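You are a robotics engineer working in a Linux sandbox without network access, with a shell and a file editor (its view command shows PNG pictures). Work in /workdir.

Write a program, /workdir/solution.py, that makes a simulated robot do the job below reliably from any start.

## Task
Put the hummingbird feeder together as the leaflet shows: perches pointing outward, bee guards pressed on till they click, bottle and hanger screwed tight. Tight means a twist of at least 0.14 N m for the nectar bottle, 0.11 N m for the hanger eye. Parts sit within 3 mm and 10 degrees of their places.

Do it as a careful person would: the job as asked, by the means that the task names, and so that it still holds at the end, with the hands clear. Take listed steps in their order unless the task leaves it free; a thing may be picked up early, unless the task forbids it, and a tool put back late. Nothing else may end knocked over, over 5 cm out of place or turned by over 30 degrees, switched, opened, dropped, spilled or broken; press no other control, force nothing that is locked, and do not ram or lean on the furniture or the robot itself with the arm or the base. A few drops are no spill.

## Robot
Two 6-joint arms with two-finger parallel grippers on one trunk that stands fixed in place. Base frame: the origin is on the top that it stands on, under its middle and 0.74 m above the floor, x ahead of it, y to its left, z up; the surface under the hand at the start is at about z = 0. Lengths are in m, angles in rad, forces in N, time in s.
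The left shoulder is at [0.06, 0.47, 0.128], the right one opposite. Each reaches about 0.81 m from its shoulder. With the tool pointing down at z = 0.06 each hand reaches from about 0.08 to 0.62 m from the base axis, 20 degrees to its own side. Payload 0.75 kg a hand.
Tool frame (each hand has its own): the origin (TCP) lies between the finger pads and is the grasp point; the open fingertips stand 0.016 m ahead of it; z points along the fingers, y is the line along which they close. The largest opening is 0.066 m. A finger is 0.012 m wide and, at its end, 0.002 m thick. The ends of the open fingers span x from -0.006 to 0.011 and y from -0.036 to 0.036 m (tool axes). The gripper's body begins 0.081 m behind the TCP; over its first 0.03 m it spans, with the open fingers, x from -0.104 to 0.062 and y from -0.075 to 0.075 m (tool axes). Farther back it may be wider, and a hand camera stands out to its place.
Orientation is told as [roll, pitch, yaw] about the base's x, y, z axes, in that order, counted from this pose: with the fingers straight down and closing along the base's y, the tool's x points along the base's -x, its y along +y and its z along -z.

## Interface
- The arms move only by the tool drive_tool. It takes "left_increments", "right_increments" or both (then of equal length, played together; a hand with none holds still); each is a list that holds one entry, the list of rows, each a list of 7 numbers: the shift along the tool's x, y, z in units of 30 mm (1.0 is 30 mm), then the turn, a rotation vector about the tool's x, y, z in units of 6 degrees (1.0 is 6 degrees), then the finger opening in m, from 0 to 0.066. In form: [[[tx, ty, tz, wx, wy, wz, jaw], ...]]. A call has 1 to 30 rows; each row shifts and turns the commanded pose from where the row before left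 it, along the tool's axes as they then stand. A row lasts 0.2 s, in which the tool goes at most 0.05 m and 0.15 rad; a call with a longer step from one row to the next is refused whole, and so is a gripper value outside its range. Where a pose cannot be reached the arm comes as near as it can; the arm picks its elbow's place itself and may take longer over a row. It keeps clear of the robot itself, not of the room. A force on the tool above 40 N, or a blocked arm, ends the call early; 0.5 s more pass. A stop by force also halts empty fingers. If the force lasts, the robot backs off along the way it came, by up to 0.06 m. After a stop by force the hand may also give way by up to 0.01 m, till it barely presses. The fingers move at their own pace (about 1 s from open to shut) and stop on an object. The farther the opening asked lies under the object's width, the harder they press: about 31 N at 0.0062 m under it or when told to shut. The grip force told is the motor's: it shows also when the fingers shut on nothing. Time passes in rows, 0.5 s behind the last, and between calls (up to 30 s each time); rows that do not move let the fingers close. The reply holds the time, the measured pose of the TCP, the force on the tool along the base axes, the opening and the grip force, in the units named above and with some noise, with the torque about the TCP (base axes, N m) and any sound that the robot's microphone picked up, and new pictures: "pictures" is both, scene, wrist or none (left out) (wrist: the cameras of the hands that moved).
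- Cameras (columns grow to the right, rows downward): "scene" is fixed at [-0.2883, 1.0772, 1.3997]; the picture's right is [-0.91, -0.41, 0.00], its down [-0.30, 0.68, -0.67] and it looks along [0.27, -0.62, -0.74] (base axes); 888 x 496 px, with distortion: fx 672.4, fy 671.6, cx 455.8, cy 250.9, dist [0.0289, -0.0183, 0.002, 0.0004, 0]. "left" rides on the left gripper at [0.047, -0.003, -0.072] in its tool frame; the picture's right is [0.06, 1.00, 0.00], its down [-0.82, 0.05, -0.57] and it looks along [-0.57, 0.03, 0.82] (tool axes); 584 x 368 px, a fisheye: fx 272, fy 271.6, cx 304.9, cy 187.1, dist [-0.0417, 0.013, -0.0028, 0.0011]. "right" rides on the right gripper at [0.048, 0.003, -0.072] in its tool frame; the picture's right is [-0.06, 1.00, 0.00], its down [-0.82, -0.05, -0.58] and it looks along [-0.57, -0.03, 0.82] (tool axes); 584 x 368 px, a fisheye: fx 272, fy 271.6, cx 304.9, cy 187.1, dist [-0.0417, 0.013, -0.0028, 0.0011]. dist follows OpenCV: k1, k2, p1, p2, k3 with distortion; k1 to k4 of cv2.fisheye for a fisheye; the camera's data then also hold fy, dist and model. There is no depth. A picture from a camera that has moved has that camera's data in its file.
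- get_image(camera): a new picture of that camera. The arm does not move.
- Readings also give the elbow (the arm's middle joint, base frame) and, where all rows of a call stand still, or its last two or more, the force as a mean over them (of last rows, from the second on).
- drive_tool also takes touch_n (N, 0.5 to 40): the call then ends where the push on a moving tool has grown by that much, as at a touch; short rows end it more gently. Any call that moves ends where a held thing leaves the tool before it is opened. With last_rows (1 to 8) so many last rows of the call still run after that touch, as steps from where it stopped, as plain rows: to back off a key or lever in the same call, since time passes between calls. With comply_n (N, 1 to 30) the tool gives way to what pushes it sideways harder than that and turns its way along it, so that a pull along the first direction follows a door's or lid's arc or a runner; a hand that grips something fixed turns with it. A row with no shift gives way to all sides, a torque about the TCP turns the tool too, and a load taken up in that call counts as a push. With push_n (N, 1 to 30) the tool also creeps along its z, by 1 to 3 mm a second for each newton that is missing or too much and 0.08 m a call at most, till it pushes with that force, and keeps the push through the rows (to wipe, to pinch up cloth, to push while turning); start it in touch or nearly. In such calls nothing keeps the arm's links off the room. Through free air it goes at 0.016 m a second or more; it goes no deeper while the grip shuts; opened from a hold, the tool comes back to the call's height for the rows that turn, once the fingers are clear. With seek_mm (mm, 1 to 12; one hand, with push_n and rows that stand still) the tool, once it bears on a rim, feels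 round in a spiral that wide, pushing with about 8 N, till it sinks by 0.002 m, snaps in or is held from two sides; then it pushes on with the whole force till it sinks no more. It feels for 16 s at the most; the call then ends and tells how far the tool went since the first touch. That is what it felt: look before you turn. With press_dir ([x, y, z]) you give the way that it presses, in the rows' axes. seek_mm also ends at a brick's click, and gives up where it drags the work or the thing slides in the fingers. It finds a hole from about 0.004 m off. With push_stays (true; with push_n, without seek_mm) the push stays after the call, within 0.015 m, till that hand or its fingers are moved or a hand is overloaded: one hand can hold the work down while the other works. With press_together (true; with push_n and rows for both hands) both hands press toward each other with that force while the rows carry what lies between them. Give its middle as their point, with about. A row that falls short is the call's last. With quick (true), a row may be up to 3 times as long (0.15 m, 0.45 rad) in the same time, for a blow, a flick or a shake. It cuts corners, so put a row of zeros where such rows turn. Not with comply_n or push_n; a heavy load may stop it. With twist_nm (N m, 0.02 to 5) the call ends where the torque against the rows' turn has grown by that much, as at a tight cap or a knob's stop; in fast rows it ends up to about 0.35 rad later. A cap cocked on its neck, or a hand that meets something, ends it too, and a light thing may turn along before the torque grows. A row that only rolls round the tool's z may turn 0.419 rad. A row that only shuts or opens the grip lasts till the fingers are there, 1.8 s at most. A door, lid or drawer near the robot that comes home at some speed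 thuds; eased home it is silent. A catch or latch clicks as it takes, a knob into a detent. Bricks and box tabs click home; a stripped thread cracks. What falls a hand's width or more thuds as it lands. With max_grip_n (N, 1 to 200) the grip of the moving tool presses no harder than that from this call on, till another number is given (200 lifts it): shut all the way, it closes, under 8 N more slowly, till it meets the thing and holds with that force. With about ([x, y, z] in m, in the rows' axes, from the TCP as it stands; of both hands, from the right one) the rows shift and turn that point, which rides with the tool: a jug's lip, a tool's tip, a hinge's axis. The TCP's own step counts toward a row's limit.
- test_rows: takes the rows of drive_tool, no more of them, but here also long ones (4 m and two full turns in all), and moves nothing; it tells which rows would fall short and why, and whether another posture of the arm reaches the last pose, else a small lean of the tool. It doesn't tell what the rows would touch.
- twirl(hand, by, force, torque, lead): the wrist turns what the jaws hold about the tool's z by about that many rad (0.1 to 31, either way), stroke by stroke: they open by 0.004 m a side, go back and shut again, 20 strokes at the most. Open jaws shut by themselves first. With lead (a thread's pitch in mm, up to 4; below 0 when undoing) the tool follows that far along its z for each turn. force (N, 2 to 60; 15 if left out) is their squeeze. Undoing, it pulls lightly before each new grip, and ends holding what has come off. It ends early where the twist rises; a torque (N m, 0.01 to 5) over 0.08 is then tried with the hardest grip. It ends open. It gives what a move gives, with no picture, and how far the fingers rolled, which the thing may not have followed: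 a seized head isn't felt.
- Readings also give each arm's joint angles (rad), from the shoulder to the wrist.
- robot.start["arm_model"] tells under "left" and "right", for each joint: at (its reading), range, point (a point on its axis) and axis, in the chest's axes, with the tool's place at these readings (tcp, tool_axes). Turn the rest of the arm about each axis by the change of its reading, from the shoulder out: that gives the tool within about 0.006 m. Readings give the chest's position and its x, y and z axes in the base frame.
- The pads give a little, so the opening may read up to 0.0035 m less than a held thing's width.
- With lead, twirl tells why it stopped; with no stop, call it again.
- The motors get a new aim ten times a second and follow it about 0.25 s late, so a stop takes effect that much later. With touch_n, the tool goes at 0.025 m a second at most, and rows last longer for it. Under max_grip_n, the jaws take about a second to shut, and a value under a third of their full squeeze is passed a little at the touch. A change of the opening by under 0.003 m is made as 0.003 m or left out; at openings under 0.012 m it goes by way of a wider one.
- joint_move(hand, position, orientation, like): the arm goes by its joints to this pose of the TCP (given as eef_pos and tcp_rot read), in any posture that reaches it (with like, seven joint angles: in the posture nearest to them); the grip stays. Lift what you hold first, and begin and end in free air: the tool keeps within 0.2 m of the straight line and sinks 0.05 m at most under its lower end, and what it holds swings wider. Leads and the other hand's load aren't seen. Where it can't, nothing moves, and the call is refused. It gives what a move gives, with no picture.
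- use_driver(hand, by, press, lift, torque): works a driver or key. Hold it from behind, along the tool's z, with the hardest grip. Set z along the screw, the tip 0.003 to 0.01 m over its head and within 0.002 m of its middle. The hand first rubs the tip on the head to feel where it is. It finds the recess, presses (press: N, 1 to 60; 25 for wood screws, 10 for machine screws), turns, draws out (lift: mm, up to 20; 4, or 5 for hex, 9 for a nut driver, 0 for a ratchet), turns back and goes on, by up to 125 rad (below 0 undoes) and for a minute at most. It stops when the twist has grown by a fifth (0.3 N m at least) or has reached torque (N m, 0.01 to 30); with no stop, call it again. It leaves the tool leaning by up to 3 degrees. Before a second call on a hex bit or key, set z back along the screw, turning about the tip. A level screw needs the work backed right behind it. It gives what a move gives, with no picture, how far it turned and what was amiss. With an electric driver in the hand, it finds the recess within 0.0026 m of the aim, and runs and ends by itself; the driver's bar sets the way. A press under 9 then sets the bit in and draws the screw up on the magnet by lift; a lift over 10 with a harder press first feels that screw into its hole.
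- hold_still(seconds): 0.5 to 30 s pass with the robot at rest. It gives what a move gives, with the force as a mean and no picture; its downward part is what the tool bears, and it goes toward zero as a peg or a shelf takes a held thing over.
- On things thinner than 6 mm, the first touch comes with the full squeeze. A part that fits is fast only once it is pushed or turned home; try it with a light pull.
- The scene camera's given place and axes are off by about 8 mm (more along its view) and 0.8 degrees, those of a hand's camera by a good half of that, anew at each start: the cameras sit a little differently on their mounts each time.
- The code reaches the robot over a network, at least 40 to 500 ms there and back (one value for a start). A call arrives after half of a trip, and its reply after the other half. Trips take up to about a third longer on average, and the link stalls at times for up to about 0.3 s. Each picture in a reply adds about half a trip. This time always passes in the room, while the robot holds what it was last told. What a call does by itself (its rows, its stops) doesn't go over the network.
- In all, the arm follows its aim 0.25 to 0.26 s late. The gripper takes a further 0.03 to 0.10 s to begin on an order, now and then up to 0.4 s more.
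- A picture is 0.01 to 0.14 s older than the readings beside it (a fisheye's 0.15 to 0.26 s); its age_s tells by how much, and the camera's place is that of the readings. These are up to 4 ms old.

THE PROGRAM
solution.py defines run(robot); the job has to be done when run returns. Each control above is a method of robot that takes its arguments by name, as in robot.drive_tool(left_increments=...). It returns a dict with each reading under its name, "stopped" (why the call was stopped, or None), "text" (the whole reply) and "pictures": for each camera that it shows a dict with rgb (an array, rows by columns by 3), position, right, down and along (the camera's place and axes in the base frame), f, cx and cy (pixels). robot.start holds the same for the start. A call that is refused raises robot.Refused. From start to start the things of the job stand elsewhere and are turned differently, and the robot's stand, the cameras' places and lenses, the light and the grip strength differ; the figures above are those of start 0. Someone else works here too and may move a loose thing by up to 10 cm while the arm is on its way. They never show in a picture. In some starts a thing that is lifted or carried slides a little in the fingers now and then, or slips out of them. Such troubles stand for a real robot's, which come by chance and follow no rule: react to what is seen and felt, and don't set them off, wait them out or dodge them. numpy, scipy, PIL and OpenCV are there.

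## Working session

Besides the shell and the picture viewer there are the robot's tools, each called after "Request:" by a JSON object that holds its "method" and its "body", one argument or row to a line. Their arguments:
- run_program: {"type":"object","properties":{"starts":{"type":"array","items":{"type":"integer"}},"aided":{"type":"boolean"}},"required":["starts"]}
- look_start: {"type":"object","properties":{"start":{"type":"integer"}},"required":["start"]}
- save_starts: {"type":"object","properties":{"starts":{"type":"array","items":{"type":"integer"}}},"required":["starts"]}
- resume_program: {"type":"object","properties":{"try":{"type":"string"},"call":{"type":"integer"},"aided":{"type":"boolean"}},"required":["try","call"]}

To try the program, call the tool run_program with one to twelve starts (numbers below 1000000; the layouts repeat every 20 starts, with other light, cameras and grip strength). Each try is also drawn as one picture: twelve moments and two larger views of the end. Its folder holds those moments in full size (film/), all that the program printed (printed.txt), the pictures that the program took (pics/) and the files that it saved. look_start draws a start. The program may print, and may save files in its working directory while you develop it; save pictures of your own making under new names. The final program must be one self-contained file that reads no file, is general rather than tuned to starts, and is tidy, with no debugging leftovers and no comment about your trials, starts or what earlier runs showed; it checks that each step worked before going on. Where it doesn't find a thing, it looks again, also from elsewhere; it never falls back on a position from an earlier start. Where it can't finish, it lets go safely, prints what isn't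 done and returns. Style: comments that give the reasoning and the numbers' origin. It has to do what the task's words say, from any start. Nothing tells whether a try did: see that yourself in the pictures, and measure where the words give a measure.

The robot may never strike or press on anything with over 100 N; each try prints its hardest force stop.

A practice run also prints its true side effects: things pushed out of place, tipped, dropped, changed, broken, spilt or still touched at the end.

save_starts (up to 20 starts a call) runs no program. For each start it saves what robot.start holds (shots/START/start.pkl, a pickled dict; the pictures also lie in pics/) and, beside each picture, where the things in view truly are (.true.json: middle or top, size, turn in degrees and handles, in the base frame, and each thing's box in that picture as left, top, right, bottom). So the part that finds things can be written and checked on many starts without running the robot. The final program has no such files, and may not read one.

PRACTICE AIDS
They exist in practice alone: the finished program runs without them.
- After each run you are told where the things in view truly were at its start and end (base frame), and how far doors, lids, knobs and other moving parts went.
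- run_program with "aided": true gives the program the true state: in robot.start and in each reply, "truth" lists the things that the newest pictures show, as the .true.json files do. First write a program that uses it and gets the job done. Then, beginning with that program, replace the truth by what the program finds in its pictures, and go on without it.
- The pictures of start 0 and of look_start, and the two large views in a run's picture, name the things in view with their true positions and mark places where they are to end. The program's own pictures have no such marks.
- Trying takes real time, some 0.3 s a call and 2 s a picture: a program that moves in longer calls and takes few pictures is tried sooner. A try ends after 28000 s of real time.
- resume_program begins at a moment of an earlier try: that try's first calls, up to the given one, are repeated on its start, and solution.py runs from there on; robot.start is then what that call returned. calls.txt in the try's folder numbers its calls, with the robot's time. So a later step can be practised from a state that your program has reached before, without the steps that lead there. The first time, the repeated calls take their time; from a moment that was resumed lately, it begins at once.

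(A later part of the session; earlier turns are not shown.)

View /workdir/pics/a.png

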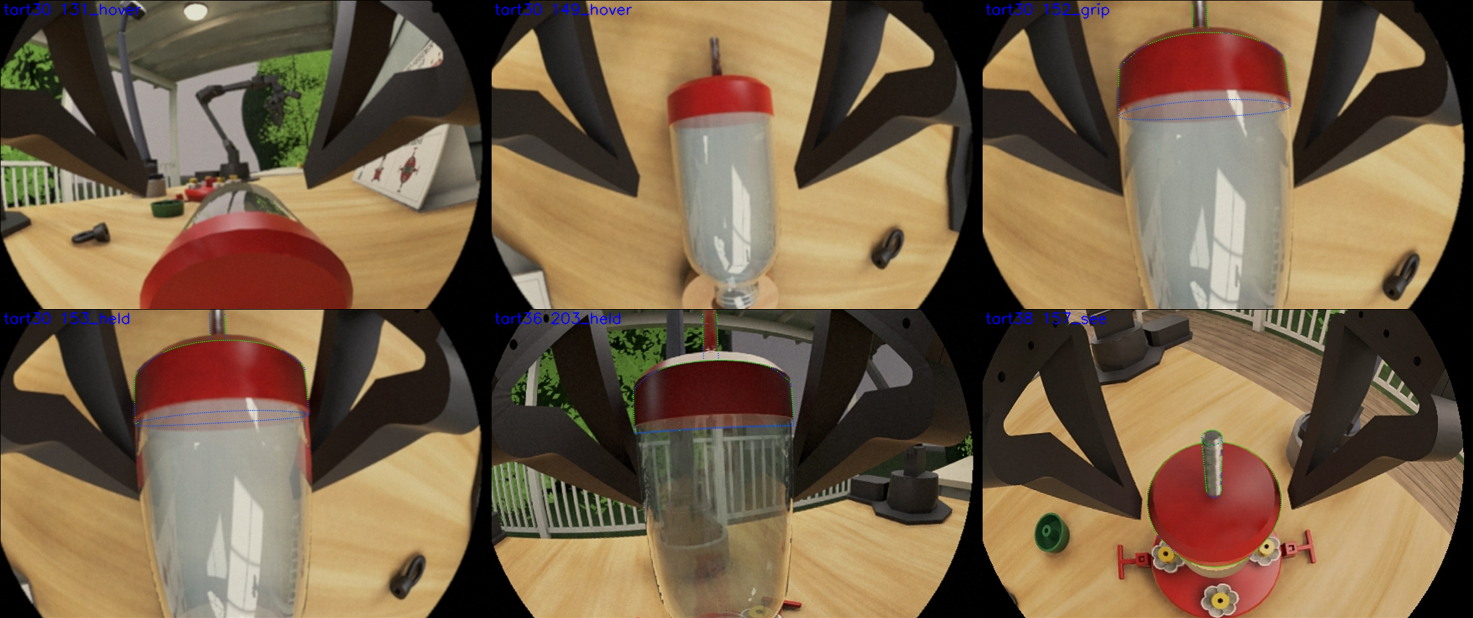

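```bash
cd /workdir
f(){ sed 's/  */ /g; s/share //; s/tries [0-9]* //; s/lag.*z/z/; s/tilt \[[^]]*\]//' | cut -c1-125; }; sed -n '/STEP add_moat/,/does not go on/p' runs/021_start37/log.txt | f | head -17; echo ..;  sed -n '/moat does not go on/,$p' runs/021_start37/log.txt | grep "grip\|hover" | f | head -5; echo; sed -n '/STEP add_eye/,/not where/p' runs/021_start31/log.txt | f | sed -n '8,17p'; grep -h regrip runs/021_start34/log.txt | tail -2; for s in 30 31 36 38 39; do grep -h regrip runs/021_start$s/log.txt | tail -1; done
```

```text
STEP add_moat 1435.0
hover ant moat right cost 1.9 q [ 0.86 -0.21 2.41 0.03 1.29 0.07] True 198
 at grip 1.00 off [-0.032 -0.3 -0.542] z 0.5 199
 grip 0.0531 29.5
 held 0.99 0.99 n 179 d [-0.1 0.1 0.1] [-0.1 -0.1 0.2] TRUE d [-3. 1. -1.] tilt 1/1 200
 held 0.99 0.99 n 179 d [-0. 0. -0.] [0. 0. 0.] TRUE d [-2. -0. 0.] tilt 0/0 201
 line up [17.04 17.36 43.832]
 held 0.98 0.99 n 178 d [-0. 0. -0.] [ 0. -0. 0.] TRUE d [-2. -1. 1.] tilt 0/0 202
 line up [ 0.18 0.742 39.821]
 held 0.95 0.99 n 172 d [-0. 0. -0.] [ 0. -0. 0.] TRUE d [-2. -0. 0.] tilt 0/0 203
 line up [-0.925 1.047 39.521]
 held 0.96 0.99 n 173 d [-0. 0. -0.] [ 0. -0. 0.] TRUE d [-2. -1. -0.] tilt 0/1 204
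 line up [-0.895 0.436 40.208]
 held 0.97 0.99 n 175 d [-0.1 0. -0. ] [ 0. -0. 0.] TRUE d [-2. 0. 1.] tilt 1/1 205
 line up [-1.883 1.521 43.127]
 held 0.97 0.99 n 176 d [-0.1 0. -0. ] [ 0. -0. 0.] TRUE d [-2. -1. 1.] tilt 1/1 206
 line up [-2.046 2.617 42.901]
..
hover ant moat right cost 0.2 q [ 0.93 0.73 0.97 -0. 1.44 0.4 ] True 256
 at grip 0.91 off [ 3.149 -2.166 7.883] z 0.6 257
 at grip 0.90 off [2.925 0.205 7.411] z 0.5 258
 at grip 0.91 off [ 3.616 -1.228 7.848] z 0.3 259
hover ant moat right cost 0.2 q [ 0.93 0.72 1. -0. 1.43 1.44] True 261

 held 0.99 0.50 n 144 d [-0. -0. 0.] [ 0. -0. 0.] TRUE d [ 8. -4. 2.] tilt 99/100 160
 put [-0.19 -0.44 -1.131]
 left at True [ 0.276 0.498 -1.523] 161
hover hanger eye left cost 8.0 q [0.37 0.66 1.31 0.71 1.36 1.19] True 162
 at grip 0.89 off [0.145 0.072 0.942] z -2.2 163
 grip 0.0324 32.7
 held 0.93 0.24 n 106 d [0.9 0.1 0.3] [ 0.3 0. -1.5] TRUE d [ 8. -4. 1.] tilt 100/100 164
 held 0.91 0.19 n 104 d [-0. 0. -0.] [ 0. 0. -0.] TRUE d [ 8. -6. 1.] tilt 1/1 165
 put [-1.645 1.572 -2.165]
 left at True [-1.481 2.766 -1.556] 166
  regrip 0.0178 32.6 [-1.402 -1.138 23.221]
  regrip 0.0183 32.8 [-1.093 -1.954 21.474]
  regrip 0.0056 33.1 [-0.842 -0.641 32.674]
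  regrip 0.0057 32.8 [ 0.222 -0.381 32.446]
  regrip 0.0056 33.2 [ 0.585 -0.766 31.865]
  regrip 0.0041 29.8 [ 2.19  -0.356 39.887]
  regrip 0.0058 32.9 [ 1.37  -0.638 31.557]
```

```bash
cd /workdir && wc -l src/*
```

```text
    83 src/10_geometry.py
    75 src/20_kinematics.py
   272 src/30_vision.py
    54 src/35_hand.py
   149 src/40_models.py
    87 src/50_calibration.py
   106 src/55_view.py
   171 src/60_arm.py
   201 src/65_world.py
   207 src/70_motion.py
   216 src/80_handling.py
   536 src/90_job.py
  2157 total
```

```bash
cd /workdir && cat src/00* src/10_geometry.py src/20_kinematics.py 2>/dev/null
```

```text
import collections
import itertools

import cv2
import numpy as np
from scipy.ndimage import gaussian_filter1d, minimum_filter1d, uniform_filter
from scipy.spatial.transform import Rotation

MM = 1e-3
DEG = np.pi / 180
HANDS = ("left", "right")


class Trouble(Exception):
    """A step did not work; the caller tries again or gives up."""


# ---------------------------------------------------------------------------
# Poses are 4 x 4 matrices; a twist is a shift followed by a rotation vector.
# ---------------------------------------------------------------------------

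def frame(R=None, p=None):
    T = np.eye(4)
    if R is not None:
        T[:3, :3] = R
    if p is not None:
        T[:3, 3] = p
    return T


def shift(x=0.0, y=0.0, z=0.0):
    return frame(p=(x, y, z))


def turn(axis, angle):
    """Rotation about the axis 'x', 'y' or 'z'."""
    i, j = {"x": (1, 2), "y": (2, 0), "z": (0, 1)}[axis]
    T = np.eye(4)
    T[i, i] = T[j, j] = np.cos(angle)
    T[j, i] = np.sin(angle)
    T[i, j] = -T[j, i]
    return T


def inv(T):
    return frame(T[:3, :3].T, -T[:3, :3].T @ T[:3, 3])


def apply(T, points):
    return points @ T[:3, :3].T + T[:3, 3]


def twist(x):
    return frame(Rotation.from_rotvec(x[3:]).as_matrix(), x[:3])


def untwist(T):
    return np.r_[T[:3, 3], Rotation.from_matrix(T[:3, :3]).as_rotvec()]


def on_table(x, y, yaw):
    return shift(x, y) @ turn("z", yaw)


def heading(T):
    return np.arctan2(T[1, 0], T[0, 0])


def wrap(angle, period=2 * np.pi):
    return (angle + period / 2) % period - period / 2


def norm(v):
    return np.linalg.norm(v, axis=-1)


def between(A, B, share):
    """The pose that share of the way from A to B."""
    return A @ twist(share * untwist(inv(A) @ B))


# The tool pose that the robot reports as roll = pitch = yaw = 0.
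DOWN = np.diag([-1.0, 1.0, -1.0, 1.0])


# ---------------------------------------------------------------------------
# Kinematics. Lengths and ranges are those of robot.start["arm_model"]; the
# six joints are waist, shoulder, elbow, forearm roll, wrist pitch, hand roll.
# ---------------------------------------------------------------------------

SIDE = {"left": -1, "right": 1}          # the left arm mirrors the right one
SHOULDER = {hand: np.array([0.06, -0.47 * side, 0.1281]) for hand, side in SIDE.items()}
UPPER_ARM = np.array([0.06, 0.0, 0.3])
FOREARM = 0.3
WRIST_TO_TCP = 0.19968

# Narrower than the true ranges: off the stops, off the stretched elbow
# (0.196) and off the straight wrist (0), where the arm cannot be steered.
JOINT_LOW = np.array([-1.6, -1.4, 0.50, -2.0, 0.40, -2.95])
JOINT_HIGH = np.array([2.6, 1.17, 2.75, 2.0, 2.12, 2.95])


def links(hand, q):
    """The frames behind each of the six joints, and the tool's."""
    side = SIDE[hand]
    waist = frame(p=SHOULDER[hand]) @ turn("z", side * q[0])
    shoulder = waist @ turn("y", q[1])
    elbow = shoulder @ frame(p=UPPER_ARM) @ turn("y", q[2])
    forearm = elbow @ shift(z=FOREARM) @ turn("z", side * q[3])
    wrist = forearm @ turn("y", q[4])
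    roll = wrist @ turn("z", side * q[5])
    return waist, shoulder, elbow, forearm, wrist, roll, roll @ shift(z=WRIST_TO_TCP)


def forward(hand, q):
    return links(hand, q)[-1]


def inverse(hand, T):
    """Joint angles (elbow up, wrist bent down) for a tool pose or an array
    of them; NaN where it is out of reach."""
    x, y, z = np.moveaxis(T[..., :3, 3] - T[..., :3, 2] * WRIST_TO_TCP - SHOULDER[hand], -1, 0)
    upper, crank = norm(UPPER_ARM), np.arctan2(UPPER_ARM[0], UPPER_ARM[2])
    cos = (x * x + y * y + z * z - upper ** 2 - FOREARM ** 2) / (2 * upper * FOREARM)
    bend = np.arccos(np.where(np.abs(cos) <= 1, cos, np.nan))
    waist = np.arctan2(y, x)
    shoulder = (np.arctan2(np.hypot(x, y), z) - crank
                - np.arctan2(FOREARM * np.sin(bend), upper + FOREARM * cos))
    # The rows of the tool's rotation as the forearm sees it.
    slope, turned = (shoulder + bend + crank)[..., None], waist[..., None]
    out = np.cos(turned) * T[..., 0, :3] + np.sin(turned) * T[..., 1, :3]
    across = np.cos(turned) * T[..., 1, :3] - np.sin(turned) * T[..., 0, :3]
    under = np.cos(slope) * out - np.sin(slope) * T[..., 2, :3]
    ahead = np.sin(slope) * out + np.cos(slope) * T[..., 2, :3]
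    side = SIDE[hand]
    return np.stack([side * waist, shoulder, bend + crank,
                     side * np.arctan2(across[..., 2], under[..., 2]),
                     np.arccos(np.clip(ahead[..., 2], -1, 1)),
                     side * np.arctan2(ahead[..., 1], -ahead[..., 0])], -1)


def strain(q):
    """How awkward a posture is: it grows toward the limits, and is inf beyond."""
    room = np.minimum(q - JOINT_LOW, JOINT_HIGH - q)
    cost = (np.maximum(1 - room / [0.3, 0.3, 0.55, 1.6, 0.45, 0.4], 0) ** 2 @ [1, 1, 3, 2, 2, 0.5])
    return np.where((room >= 0).all(-1), cost, np.inf)


def joint_axes(hand, q):
    """A point on each joint's axis and its direction, in the base frame."""
    frames, side = links(hand, q)[:6], SIDE[hand]
    axes = [F[:3, 1] if k in (1, 2, 4) else side * F[:3, 2] for k, F in enumerate(frames)]
    return np.array([F[:3, 3] for F in frames]), np.array(axes)


def reading(reply, hand):
    """The six joint angles; the reply's third is a place holder."""
    return np.delete(reply[hand + "_joint angles"], 2)
```

```bash
cd /workdir && cat src/30_vision.py
```

```text
# ---------------------------------------------------------------------------
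# Vision: a thing's pose is found by fitting the outline of its model to the
# edges in a hand camera's picture.
# ---------------------------------------------------------------------------

WOOD = np.array([197.0, 163.0, 106.0])


# How much a colour is that of a part: about 0 for the wood, 1 for the part.

def red(c):
    return (c[..., 0] - 2 * c[..., 1] + c[..., 2]) / (c.sum(-1) + 30) / 0.28


def yellow(c):
    return ((c[..., :2].min(-1) - c[..., 2]) / (c.sum(-1) + 30) - 0.12) / 0.15


def white(c):
    return np.minimum((c[..., 2] / (c.sum(-1) + 1) - 0.228) / 0.085, (c[..., 1] - 50) / 60)


def green(c):
    return ((c[..., 1] - c[..., 0]) / (c.sum(-1) + 30) + 0.06) / 0.19


def black(c):
    return (125 - c.max(-1)) / 75 - np.maximum(np.maximum(green(c) - 0.2, red(c)) - 0.3, 0)


def wood(c):
    """The table top, also in shadow."""
    return 1 - np.max([red(c), yellow(c), white(c), green(c), black(c)], 0)


def shade(c):
    """Wood in deep shadow, as in the drying block's hole."""
    return np.minimum((155 - c[..., 1]) / 90, (c[..., 0] - c[..., 2]) / (c.sum(-1) + 30) / 0.2) - np.maximum(
        np.maximum(red(c), yellow(c)) - 0.45, 0) * 3


def any_colour(c):
    return np.ones(c.shape[:-1])


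class Picture:
    """A fisheye picture and its lens."""

    def __init__(self, data):
        # Exposure and colour cast differ from camera to camera, so the picture
        # is scaled till the table top, its commonest warm colour, reads WOOD.
        rgb = data["rgb"].astype(np.float32)
        r, g, b = np.moveaxis(rgb[::3, ::3], 2, 0)
        warm = (r > 1.03 * g) & (r < 1.45 * g) & (b < 0.78 * g) & (b > 0.45 * g) & (g > 45)
        level = np.percentile(rgb[::3, ::3][warm], 60, axis=0) if warm.sum() > 500 else WOOD
        self.rgb = (rgb * WOOD / level).astype(np.float32)
        self.size = np.array(self.rgb.shape[1::-1])
        self.focal = np.array([data["f"], data["fy"]])
        self.centre = np.array([data["cx"], data["cy"]])
        self.dist = np.array(data["dist"])
        self.masks = {}

    def stretch(self, angle):
        return 1 + angle ** 2 * np.polyval(self.dist[3::-1], angle ** 2)

    def project(self, points):
        radius = np.hypot(points[..., 0], points[..., 1]) + 1e-12
        angle = np.arctan2(radius, points[..., 2])
        scale = angle * self.stretch(angle) / radius
        return points[..., :2] * scale[..., None] * self.focal + self.centre

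    def rays(self, pixels):
        flat = (np.asarray(pixels, float) - self.centre) / self.focal
        angle = radius = norm(flat) + 1e-12
        for _ in range(5):
            angle = radius / self.stretch(angle)
        return np.concatenate([flat * (np.sin(angle) / radius)[..., None],
                               np.cos(angle)[..., None]], -1)

    def inside(self, pixels, margin=4):
        """Within the frame and the lens's image circle (about 283 px)."""
        return (((pixels > margin) & (pixels < self.size - 1 - margin)).all(-1)
                & (norm(pixels - self.centre) < 268 - margin))

    def pick(self, layer, pixels):
        """The values of a picture-sized array at the nearest pixels."""
        column, row = np.moveaxis(np.clip(np.round(pixels), 0, self.size - 1).astype(int), -1, 0)
        return layer[row, column]

    def mask(self, colour):
        if colour not in self.masks:
            self.masks[colour] = colour(cv2.GaussianBlur(self.rgb, (0, 0), 0.7)) > 0.5
        return self.masks[colour]

    def sample(self, pixels):
        pixels = pixels.astype(np.float32)
        return cv2.remap(self.rgb, pixels[..., 0], pixels[..., 1], cv2.INTER_CUBIC,
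                         borderMode=cv2.BORDER_REPLICATE)

    def edges(self, pixels, normals, reach):
        """The four strongest colour edges along each normal within reach:
        their offsets, strengths, and the colours just inside and outside."""
        steps = np.arange(-reach - 3, reach + 3.01, 0.5)
        line = pixels[:, None] + normals[:, None] * steps[:, None]
        along = (normals[:, ::-1] * [1, -1])[:, None]
        colour = sum(self.sample(line + k * along) for k in (-1, 0, 1)) / 3
        # Green counts most: it is the sharpest and least noisy channel.
        slope = norm(gaussian_filter1d(colour, 1.3, axis=1, order=1) * [1.4, 2.0, 1.2])
        core = slope[:, 6:-6]
        peaks = np.where((core > slope[:, 5:-7]) & (core >= slope[:, 7:-5]) & (core > 2.5), core, 0)
        i, j = np.arange(len(pixels))[:, None], np.argsort(-peaks, 1)[:, :4]
        strength, j = peaks[i, j], j + 6
        a, b, c = slope[i, j - 1], slope[i, j], slope[i, j + 1]
        offset = steps[j] + 0.25 * (a - c) / np.minimum(a - 2 * b + c, -1e-6)
        return offset, strength, colour[i, j - 4], colour[i, j + 4]


def skin(rings, colour=None):
    """A solid from rings of points (rings x points x 3): its vertices, its
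    four-cornered faces, and its edges with the faces on their two sides."""
    count, n = rings.shape[:2]
    i, j = (a.ravel() for a in np.meshgrid(np.arange(count - 1), np.arange(n), indexing="ij"))
    faces = np.stack([i * n + j, i * n + (j + 1) % n, (i + 1) * n + (j + 1) % n, (i + 1) * n + j], 1)
    lengthwise = np.stack([faces[:, 0], faces[:, 3], i * n + j, i * n + (j - 1) % n], 1)
    around = np.stack([faces[:, 0], faces[:, 1], i * n + j, (i - 1) * n + j], 1)[i > 0]
    return rings.reshape(-1, 3), faces, np.vstack([lengthwise, around]), colour


def lathe(profile, n, colour=None, T=np.eye(4), scale=(1, 1)):
    """A solid of revolution from (radius, height) pairs in mm, which run
    outward, upward and inward. With n = 4 the radius is a box's half width."""
    radius, height = np.array(profile, float).T[..., None] * MM
    angle = (np.arange(n) + 0.5) * 2 * np.pi / n
    radius = radius * (np.sqrt(2) if n == 4 else 1 + (np.pi / n) ** 2 / 3)
    rings = np.stack([radius * np.cos(angle) * scale[0], radius * np.sin(angle) * scale[1],
                      height * np.ones(n)], -1)
    return skin(apply(T, rings), colour)


class Mesh:
    def __init__(self, solids):
        self.colours = [solid[3] for solid in solids]
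        first_vertex = np.cumsum([0] + [len(solid[0]) for solid in solids])
        first_face = np.cumsum([0] + [len(solid[1]) for solid in solids])
        self.vertices = np.vstack([solid[0] for solid in solids])
        self.faces = np.vstack([solid[1] + v for solid, v in zip(solids, first_vertex)])
        self.edges = np.vstack([solid[2] + [v, v, f, f]
                                for solid, v, f in zip(solids, first_vertex, first_face)])
        self.solid_of = np.repeat(np.arange(len(solids)), np.diff(first_face))
        corners = self.vertices[self.faces]
        normals = np.cross(corners[:, 2] - corners[:, 0], corners[:, 3] - corners[:, 1])
        self.normals = normals / (norm(normals)[:, None] + 1e-18)
        self.middles = corners.mean(1)
        a, b = self.edges[:, 2], self.edges[:, 3]
        self.crease = (self.normals[a] * self.normals[b]).sum(1) < 0.6
        self.convex = ((self.middles[b] - self.middles[a]) * (self.normals[b] - self.normals[a])).sum(1) > 0

    def scatter(self, count):
        """Points spread evenly over the surface, and the solid of each."""
        a, b, c, d = self.vertices[self.faces].transpose(1, 0, 2)
        area = norm(np.cross(c - a, d - b))
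        dice = np.random.default_rng(0)
        k = dice.choice(len(area), count, p=area / area.sum())
        u, v = dice.random((2, count, 1))
        return (1 - v) * ((1 - u) * a[k] + u * b[k]) + v * ((1 - u) * d[k] + u * c[k]), self.solid_of[k]

    def depth(self, T, rays):
        """Distance along each ray to the mesh at T (camera frame); inf for a miss."""
        vertices, normals = apply(T, self.vertices), self.normals @ T[:3, :3].T
        plane = (normals * apply(T, self.middles)).sum(1)
        facing = np.nonzero((plane < 0) & (vertices[self.faces][..., 2].min(1) > 0.002))[0]
        flat = (vertices[:, :2] / np.maximum(vertices[:, 2:], 1e-4))[self.faces[facing]]
        low, high, aim = flat.min(1), flat.max(1), rays[:, :2] / rays[:, 2:]
        i, j = np.nonzero((aim[:, :1] >= low[:, 0]) & (aim[:, :1] <= high[:, 0])
                          & (aim[:, 1:] >= low[:, 1]) & (aim[:, 1:] <= high[:, 1]))
        a = flat[j] - aim[i, None]
        b = np.roll(a, -1, 1)
        hit = (a[..., 0] * b[..., 1] - a[..., 1] * b[..., 0] <= 1e-12).all(1)
        i, face = i[hit], facing[j[hit]]
        depth = np.full(len(rays), np.inf)
        np.minimum.at(depth, i, plane[face] / (normals[face] * rays[i]).sum(1))
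        return depth

    def outline(self, picture, T, covers=(), spacing=2.5):
        """Points on the visible contours and creases of the mesh at T. covers
        lists (mesh, pose) of what may stand in front, all in the camera frame."""
        front = ((inv(T)[:3, 3] - self.middles) * self.normals).sum(1) > 0
        one, other = front[self.edges[:, 2]], front[self.edges[:, 3]]
        edge = np.nonzero(((one != other) & self.convex) | (one & other & self.crease))[0]
        A, B = (apply(T, self.vertices[self.edges[edge, k]]) for k in (0, 1))
        length = norm(picture.project(A) - picture.project(B)) * (np.minimum(A[:, 2], B[:, 2]) > 0.01)
        total = np.cumsum(length)
        at = np.arange(spacing / 2, length.sum() - 1e-6, spacing)
        k = np.searchsorted(total, at)
        share = (1 - (total[k] - at) / length[k])[:, None]
        edge, points = edge[k], A[k] + share * (B[k] - A[k])
        face = np.where(one[edge], self.edges[edge, 2], self.edges[edge, 3])
        pixels = picture.project(points)
        tangent = picture.project(points + 0.01 * (B[k] - A[k])) - pixels
        normals = tangent[:, ::-1] * [1, -1] / norm(tangent)[:, None]
        inward = picture.project(points + 0.05 * (apply(T, self.middles[face]) - points)) - pixels
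        normals *= np.where((inward * normals).sum(1) > 0, -1, 1)[:, None]
        distance = norm(points)
        seen = picture.inside(pixels) & (self.depth(T, points / distance[:, None]) > distance - 1.2 * MM)
        for mesh, pose in covers:
            for side in (-3, 3):
                seen[seen] = (mesh.depth(pose, picture.rays((pixels + side * normals)[seen]))
                              > distance[seen] - 0.5 * MM)
        contour = one[edge] != other[edge]
        outer = contour & np.isinf(self.depth(T, picture.rays(pixels + normals)))
        found = dict(points=apply(inv(T), points), pixels=pixels, normals=normals, contour=contour,
                     outer=outer, solid=self.solid_of[face], edge=edge, share=share)
        return {name: values[seen] for name, values in found.items()}

    def matches(self, picture, line, reach):
        """The picture's edges near each outline point; those whose colours
        cannot belong to the thing get strength 0."""
        offset, strength, inner, outer = picture.edges(line["pixels"], line["normals"], reach)
        fits = np.zeros(offset.shape, bool)
        for colour in set(self.colours) - {None}:
            own = np.isin(line["solid"], [k for k, c in enumerate(self.colours) if c is colour])
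            a, b = colour(inner[own]), colour(outer[own])
            fits[own] = np.where(line["outer"][own, None], (a > 0.35) & ((a > b + 0.15) | (colour is any_colour)),
                                 np.maximum(a, b) > 0.35)
        if reach < 5:
            fits &= strength > 0.3 * strength.max(1, keepdims=True)
        return np.where(fits, offset, 1e3), strength * fits


class Fit:
    """A pose in the camera frame, refined on the picture's edges.

    spread gives the standard deviations of the guess as a twist in the frame
    axes, which is told in the thing's own; reaches are the distances in
    pixels over which edges are sought, round by round."""

    def __init__(self, mesh, picture, guess, spread, covers=(), reaches=(6, 4, 2.5, 2), axes=np.eye(4)):
        self.pose, self.count, self.share, self.inner = guess, 0, 0.0, 0.0
        change = np.kron(np.eye(2), axes[:3, :3])
        change[3:, :3] = np.cross(axes[:3, 3], axes[:3, :3].T).T
        prior = change @ np.diag(1 / np.square(spread)) @ change.T
        self.information = np.zeros((6, 6))
        for reach in reaches:
            line = mesh.outline(picture, self.pose, covers)
            if len(line["pixels"]) < 8:
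                return
            offset, strength = mesh.matches(picture, line, reach)
            if reach > 4.5 and line["outer"].sum() > 25:
                # From afar only the outer contour tells by its colours which edge is which.
                strength = strength * line["outer"][:, None]
            every = np.arange(len(offset))
            for _ in range(4):
                points = apply(self.pose, line["points"])
                moved = [((picture.project(points + step) - line["pixels"]) * line["normals"]).sum(1)
                         for step in np.r_[np.zeros((1, 3)), 1e-5 * np.eye(3)]]
                slope = (np.array(moved[1:]) - moved[0]).T / 1e-5 @ self.pose[:3, :3]
                J = np.c_[slope, np.cross(line["points"], slope)]
                miss = moved[0][:, None] - offset
                nearest = np.abs(miss).argmin(1)
                miss = miss[every, nearest]
                weight = (np.minimum(strength[every, nearest] / 15, 1)
                          / (1 + (miss / max(0.5, reach / 3)) ** 2) ** 2)
                self.information = J.T @ (J * weight[:, None])
                pull = J.T @ (weight * miss) + prior @ untwist(inv(guess) @ self.pose)
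                self.pose = self.pose @ twist(-np.linalg.solve(self.information + prior, pull))
        self.line, self.good = line, np.abs(miss) < 0.9
        self.count = int(self.good[line["outer"]].sum())
        # The shares of the outer contour and of the inner lines that lie on edges.
        self.share = self.count / max(line["outer"].sum(), 1)
        self.inner = self.good[~line["outer"]].sum() / max((~line["outer"]).sum(), 1)
```

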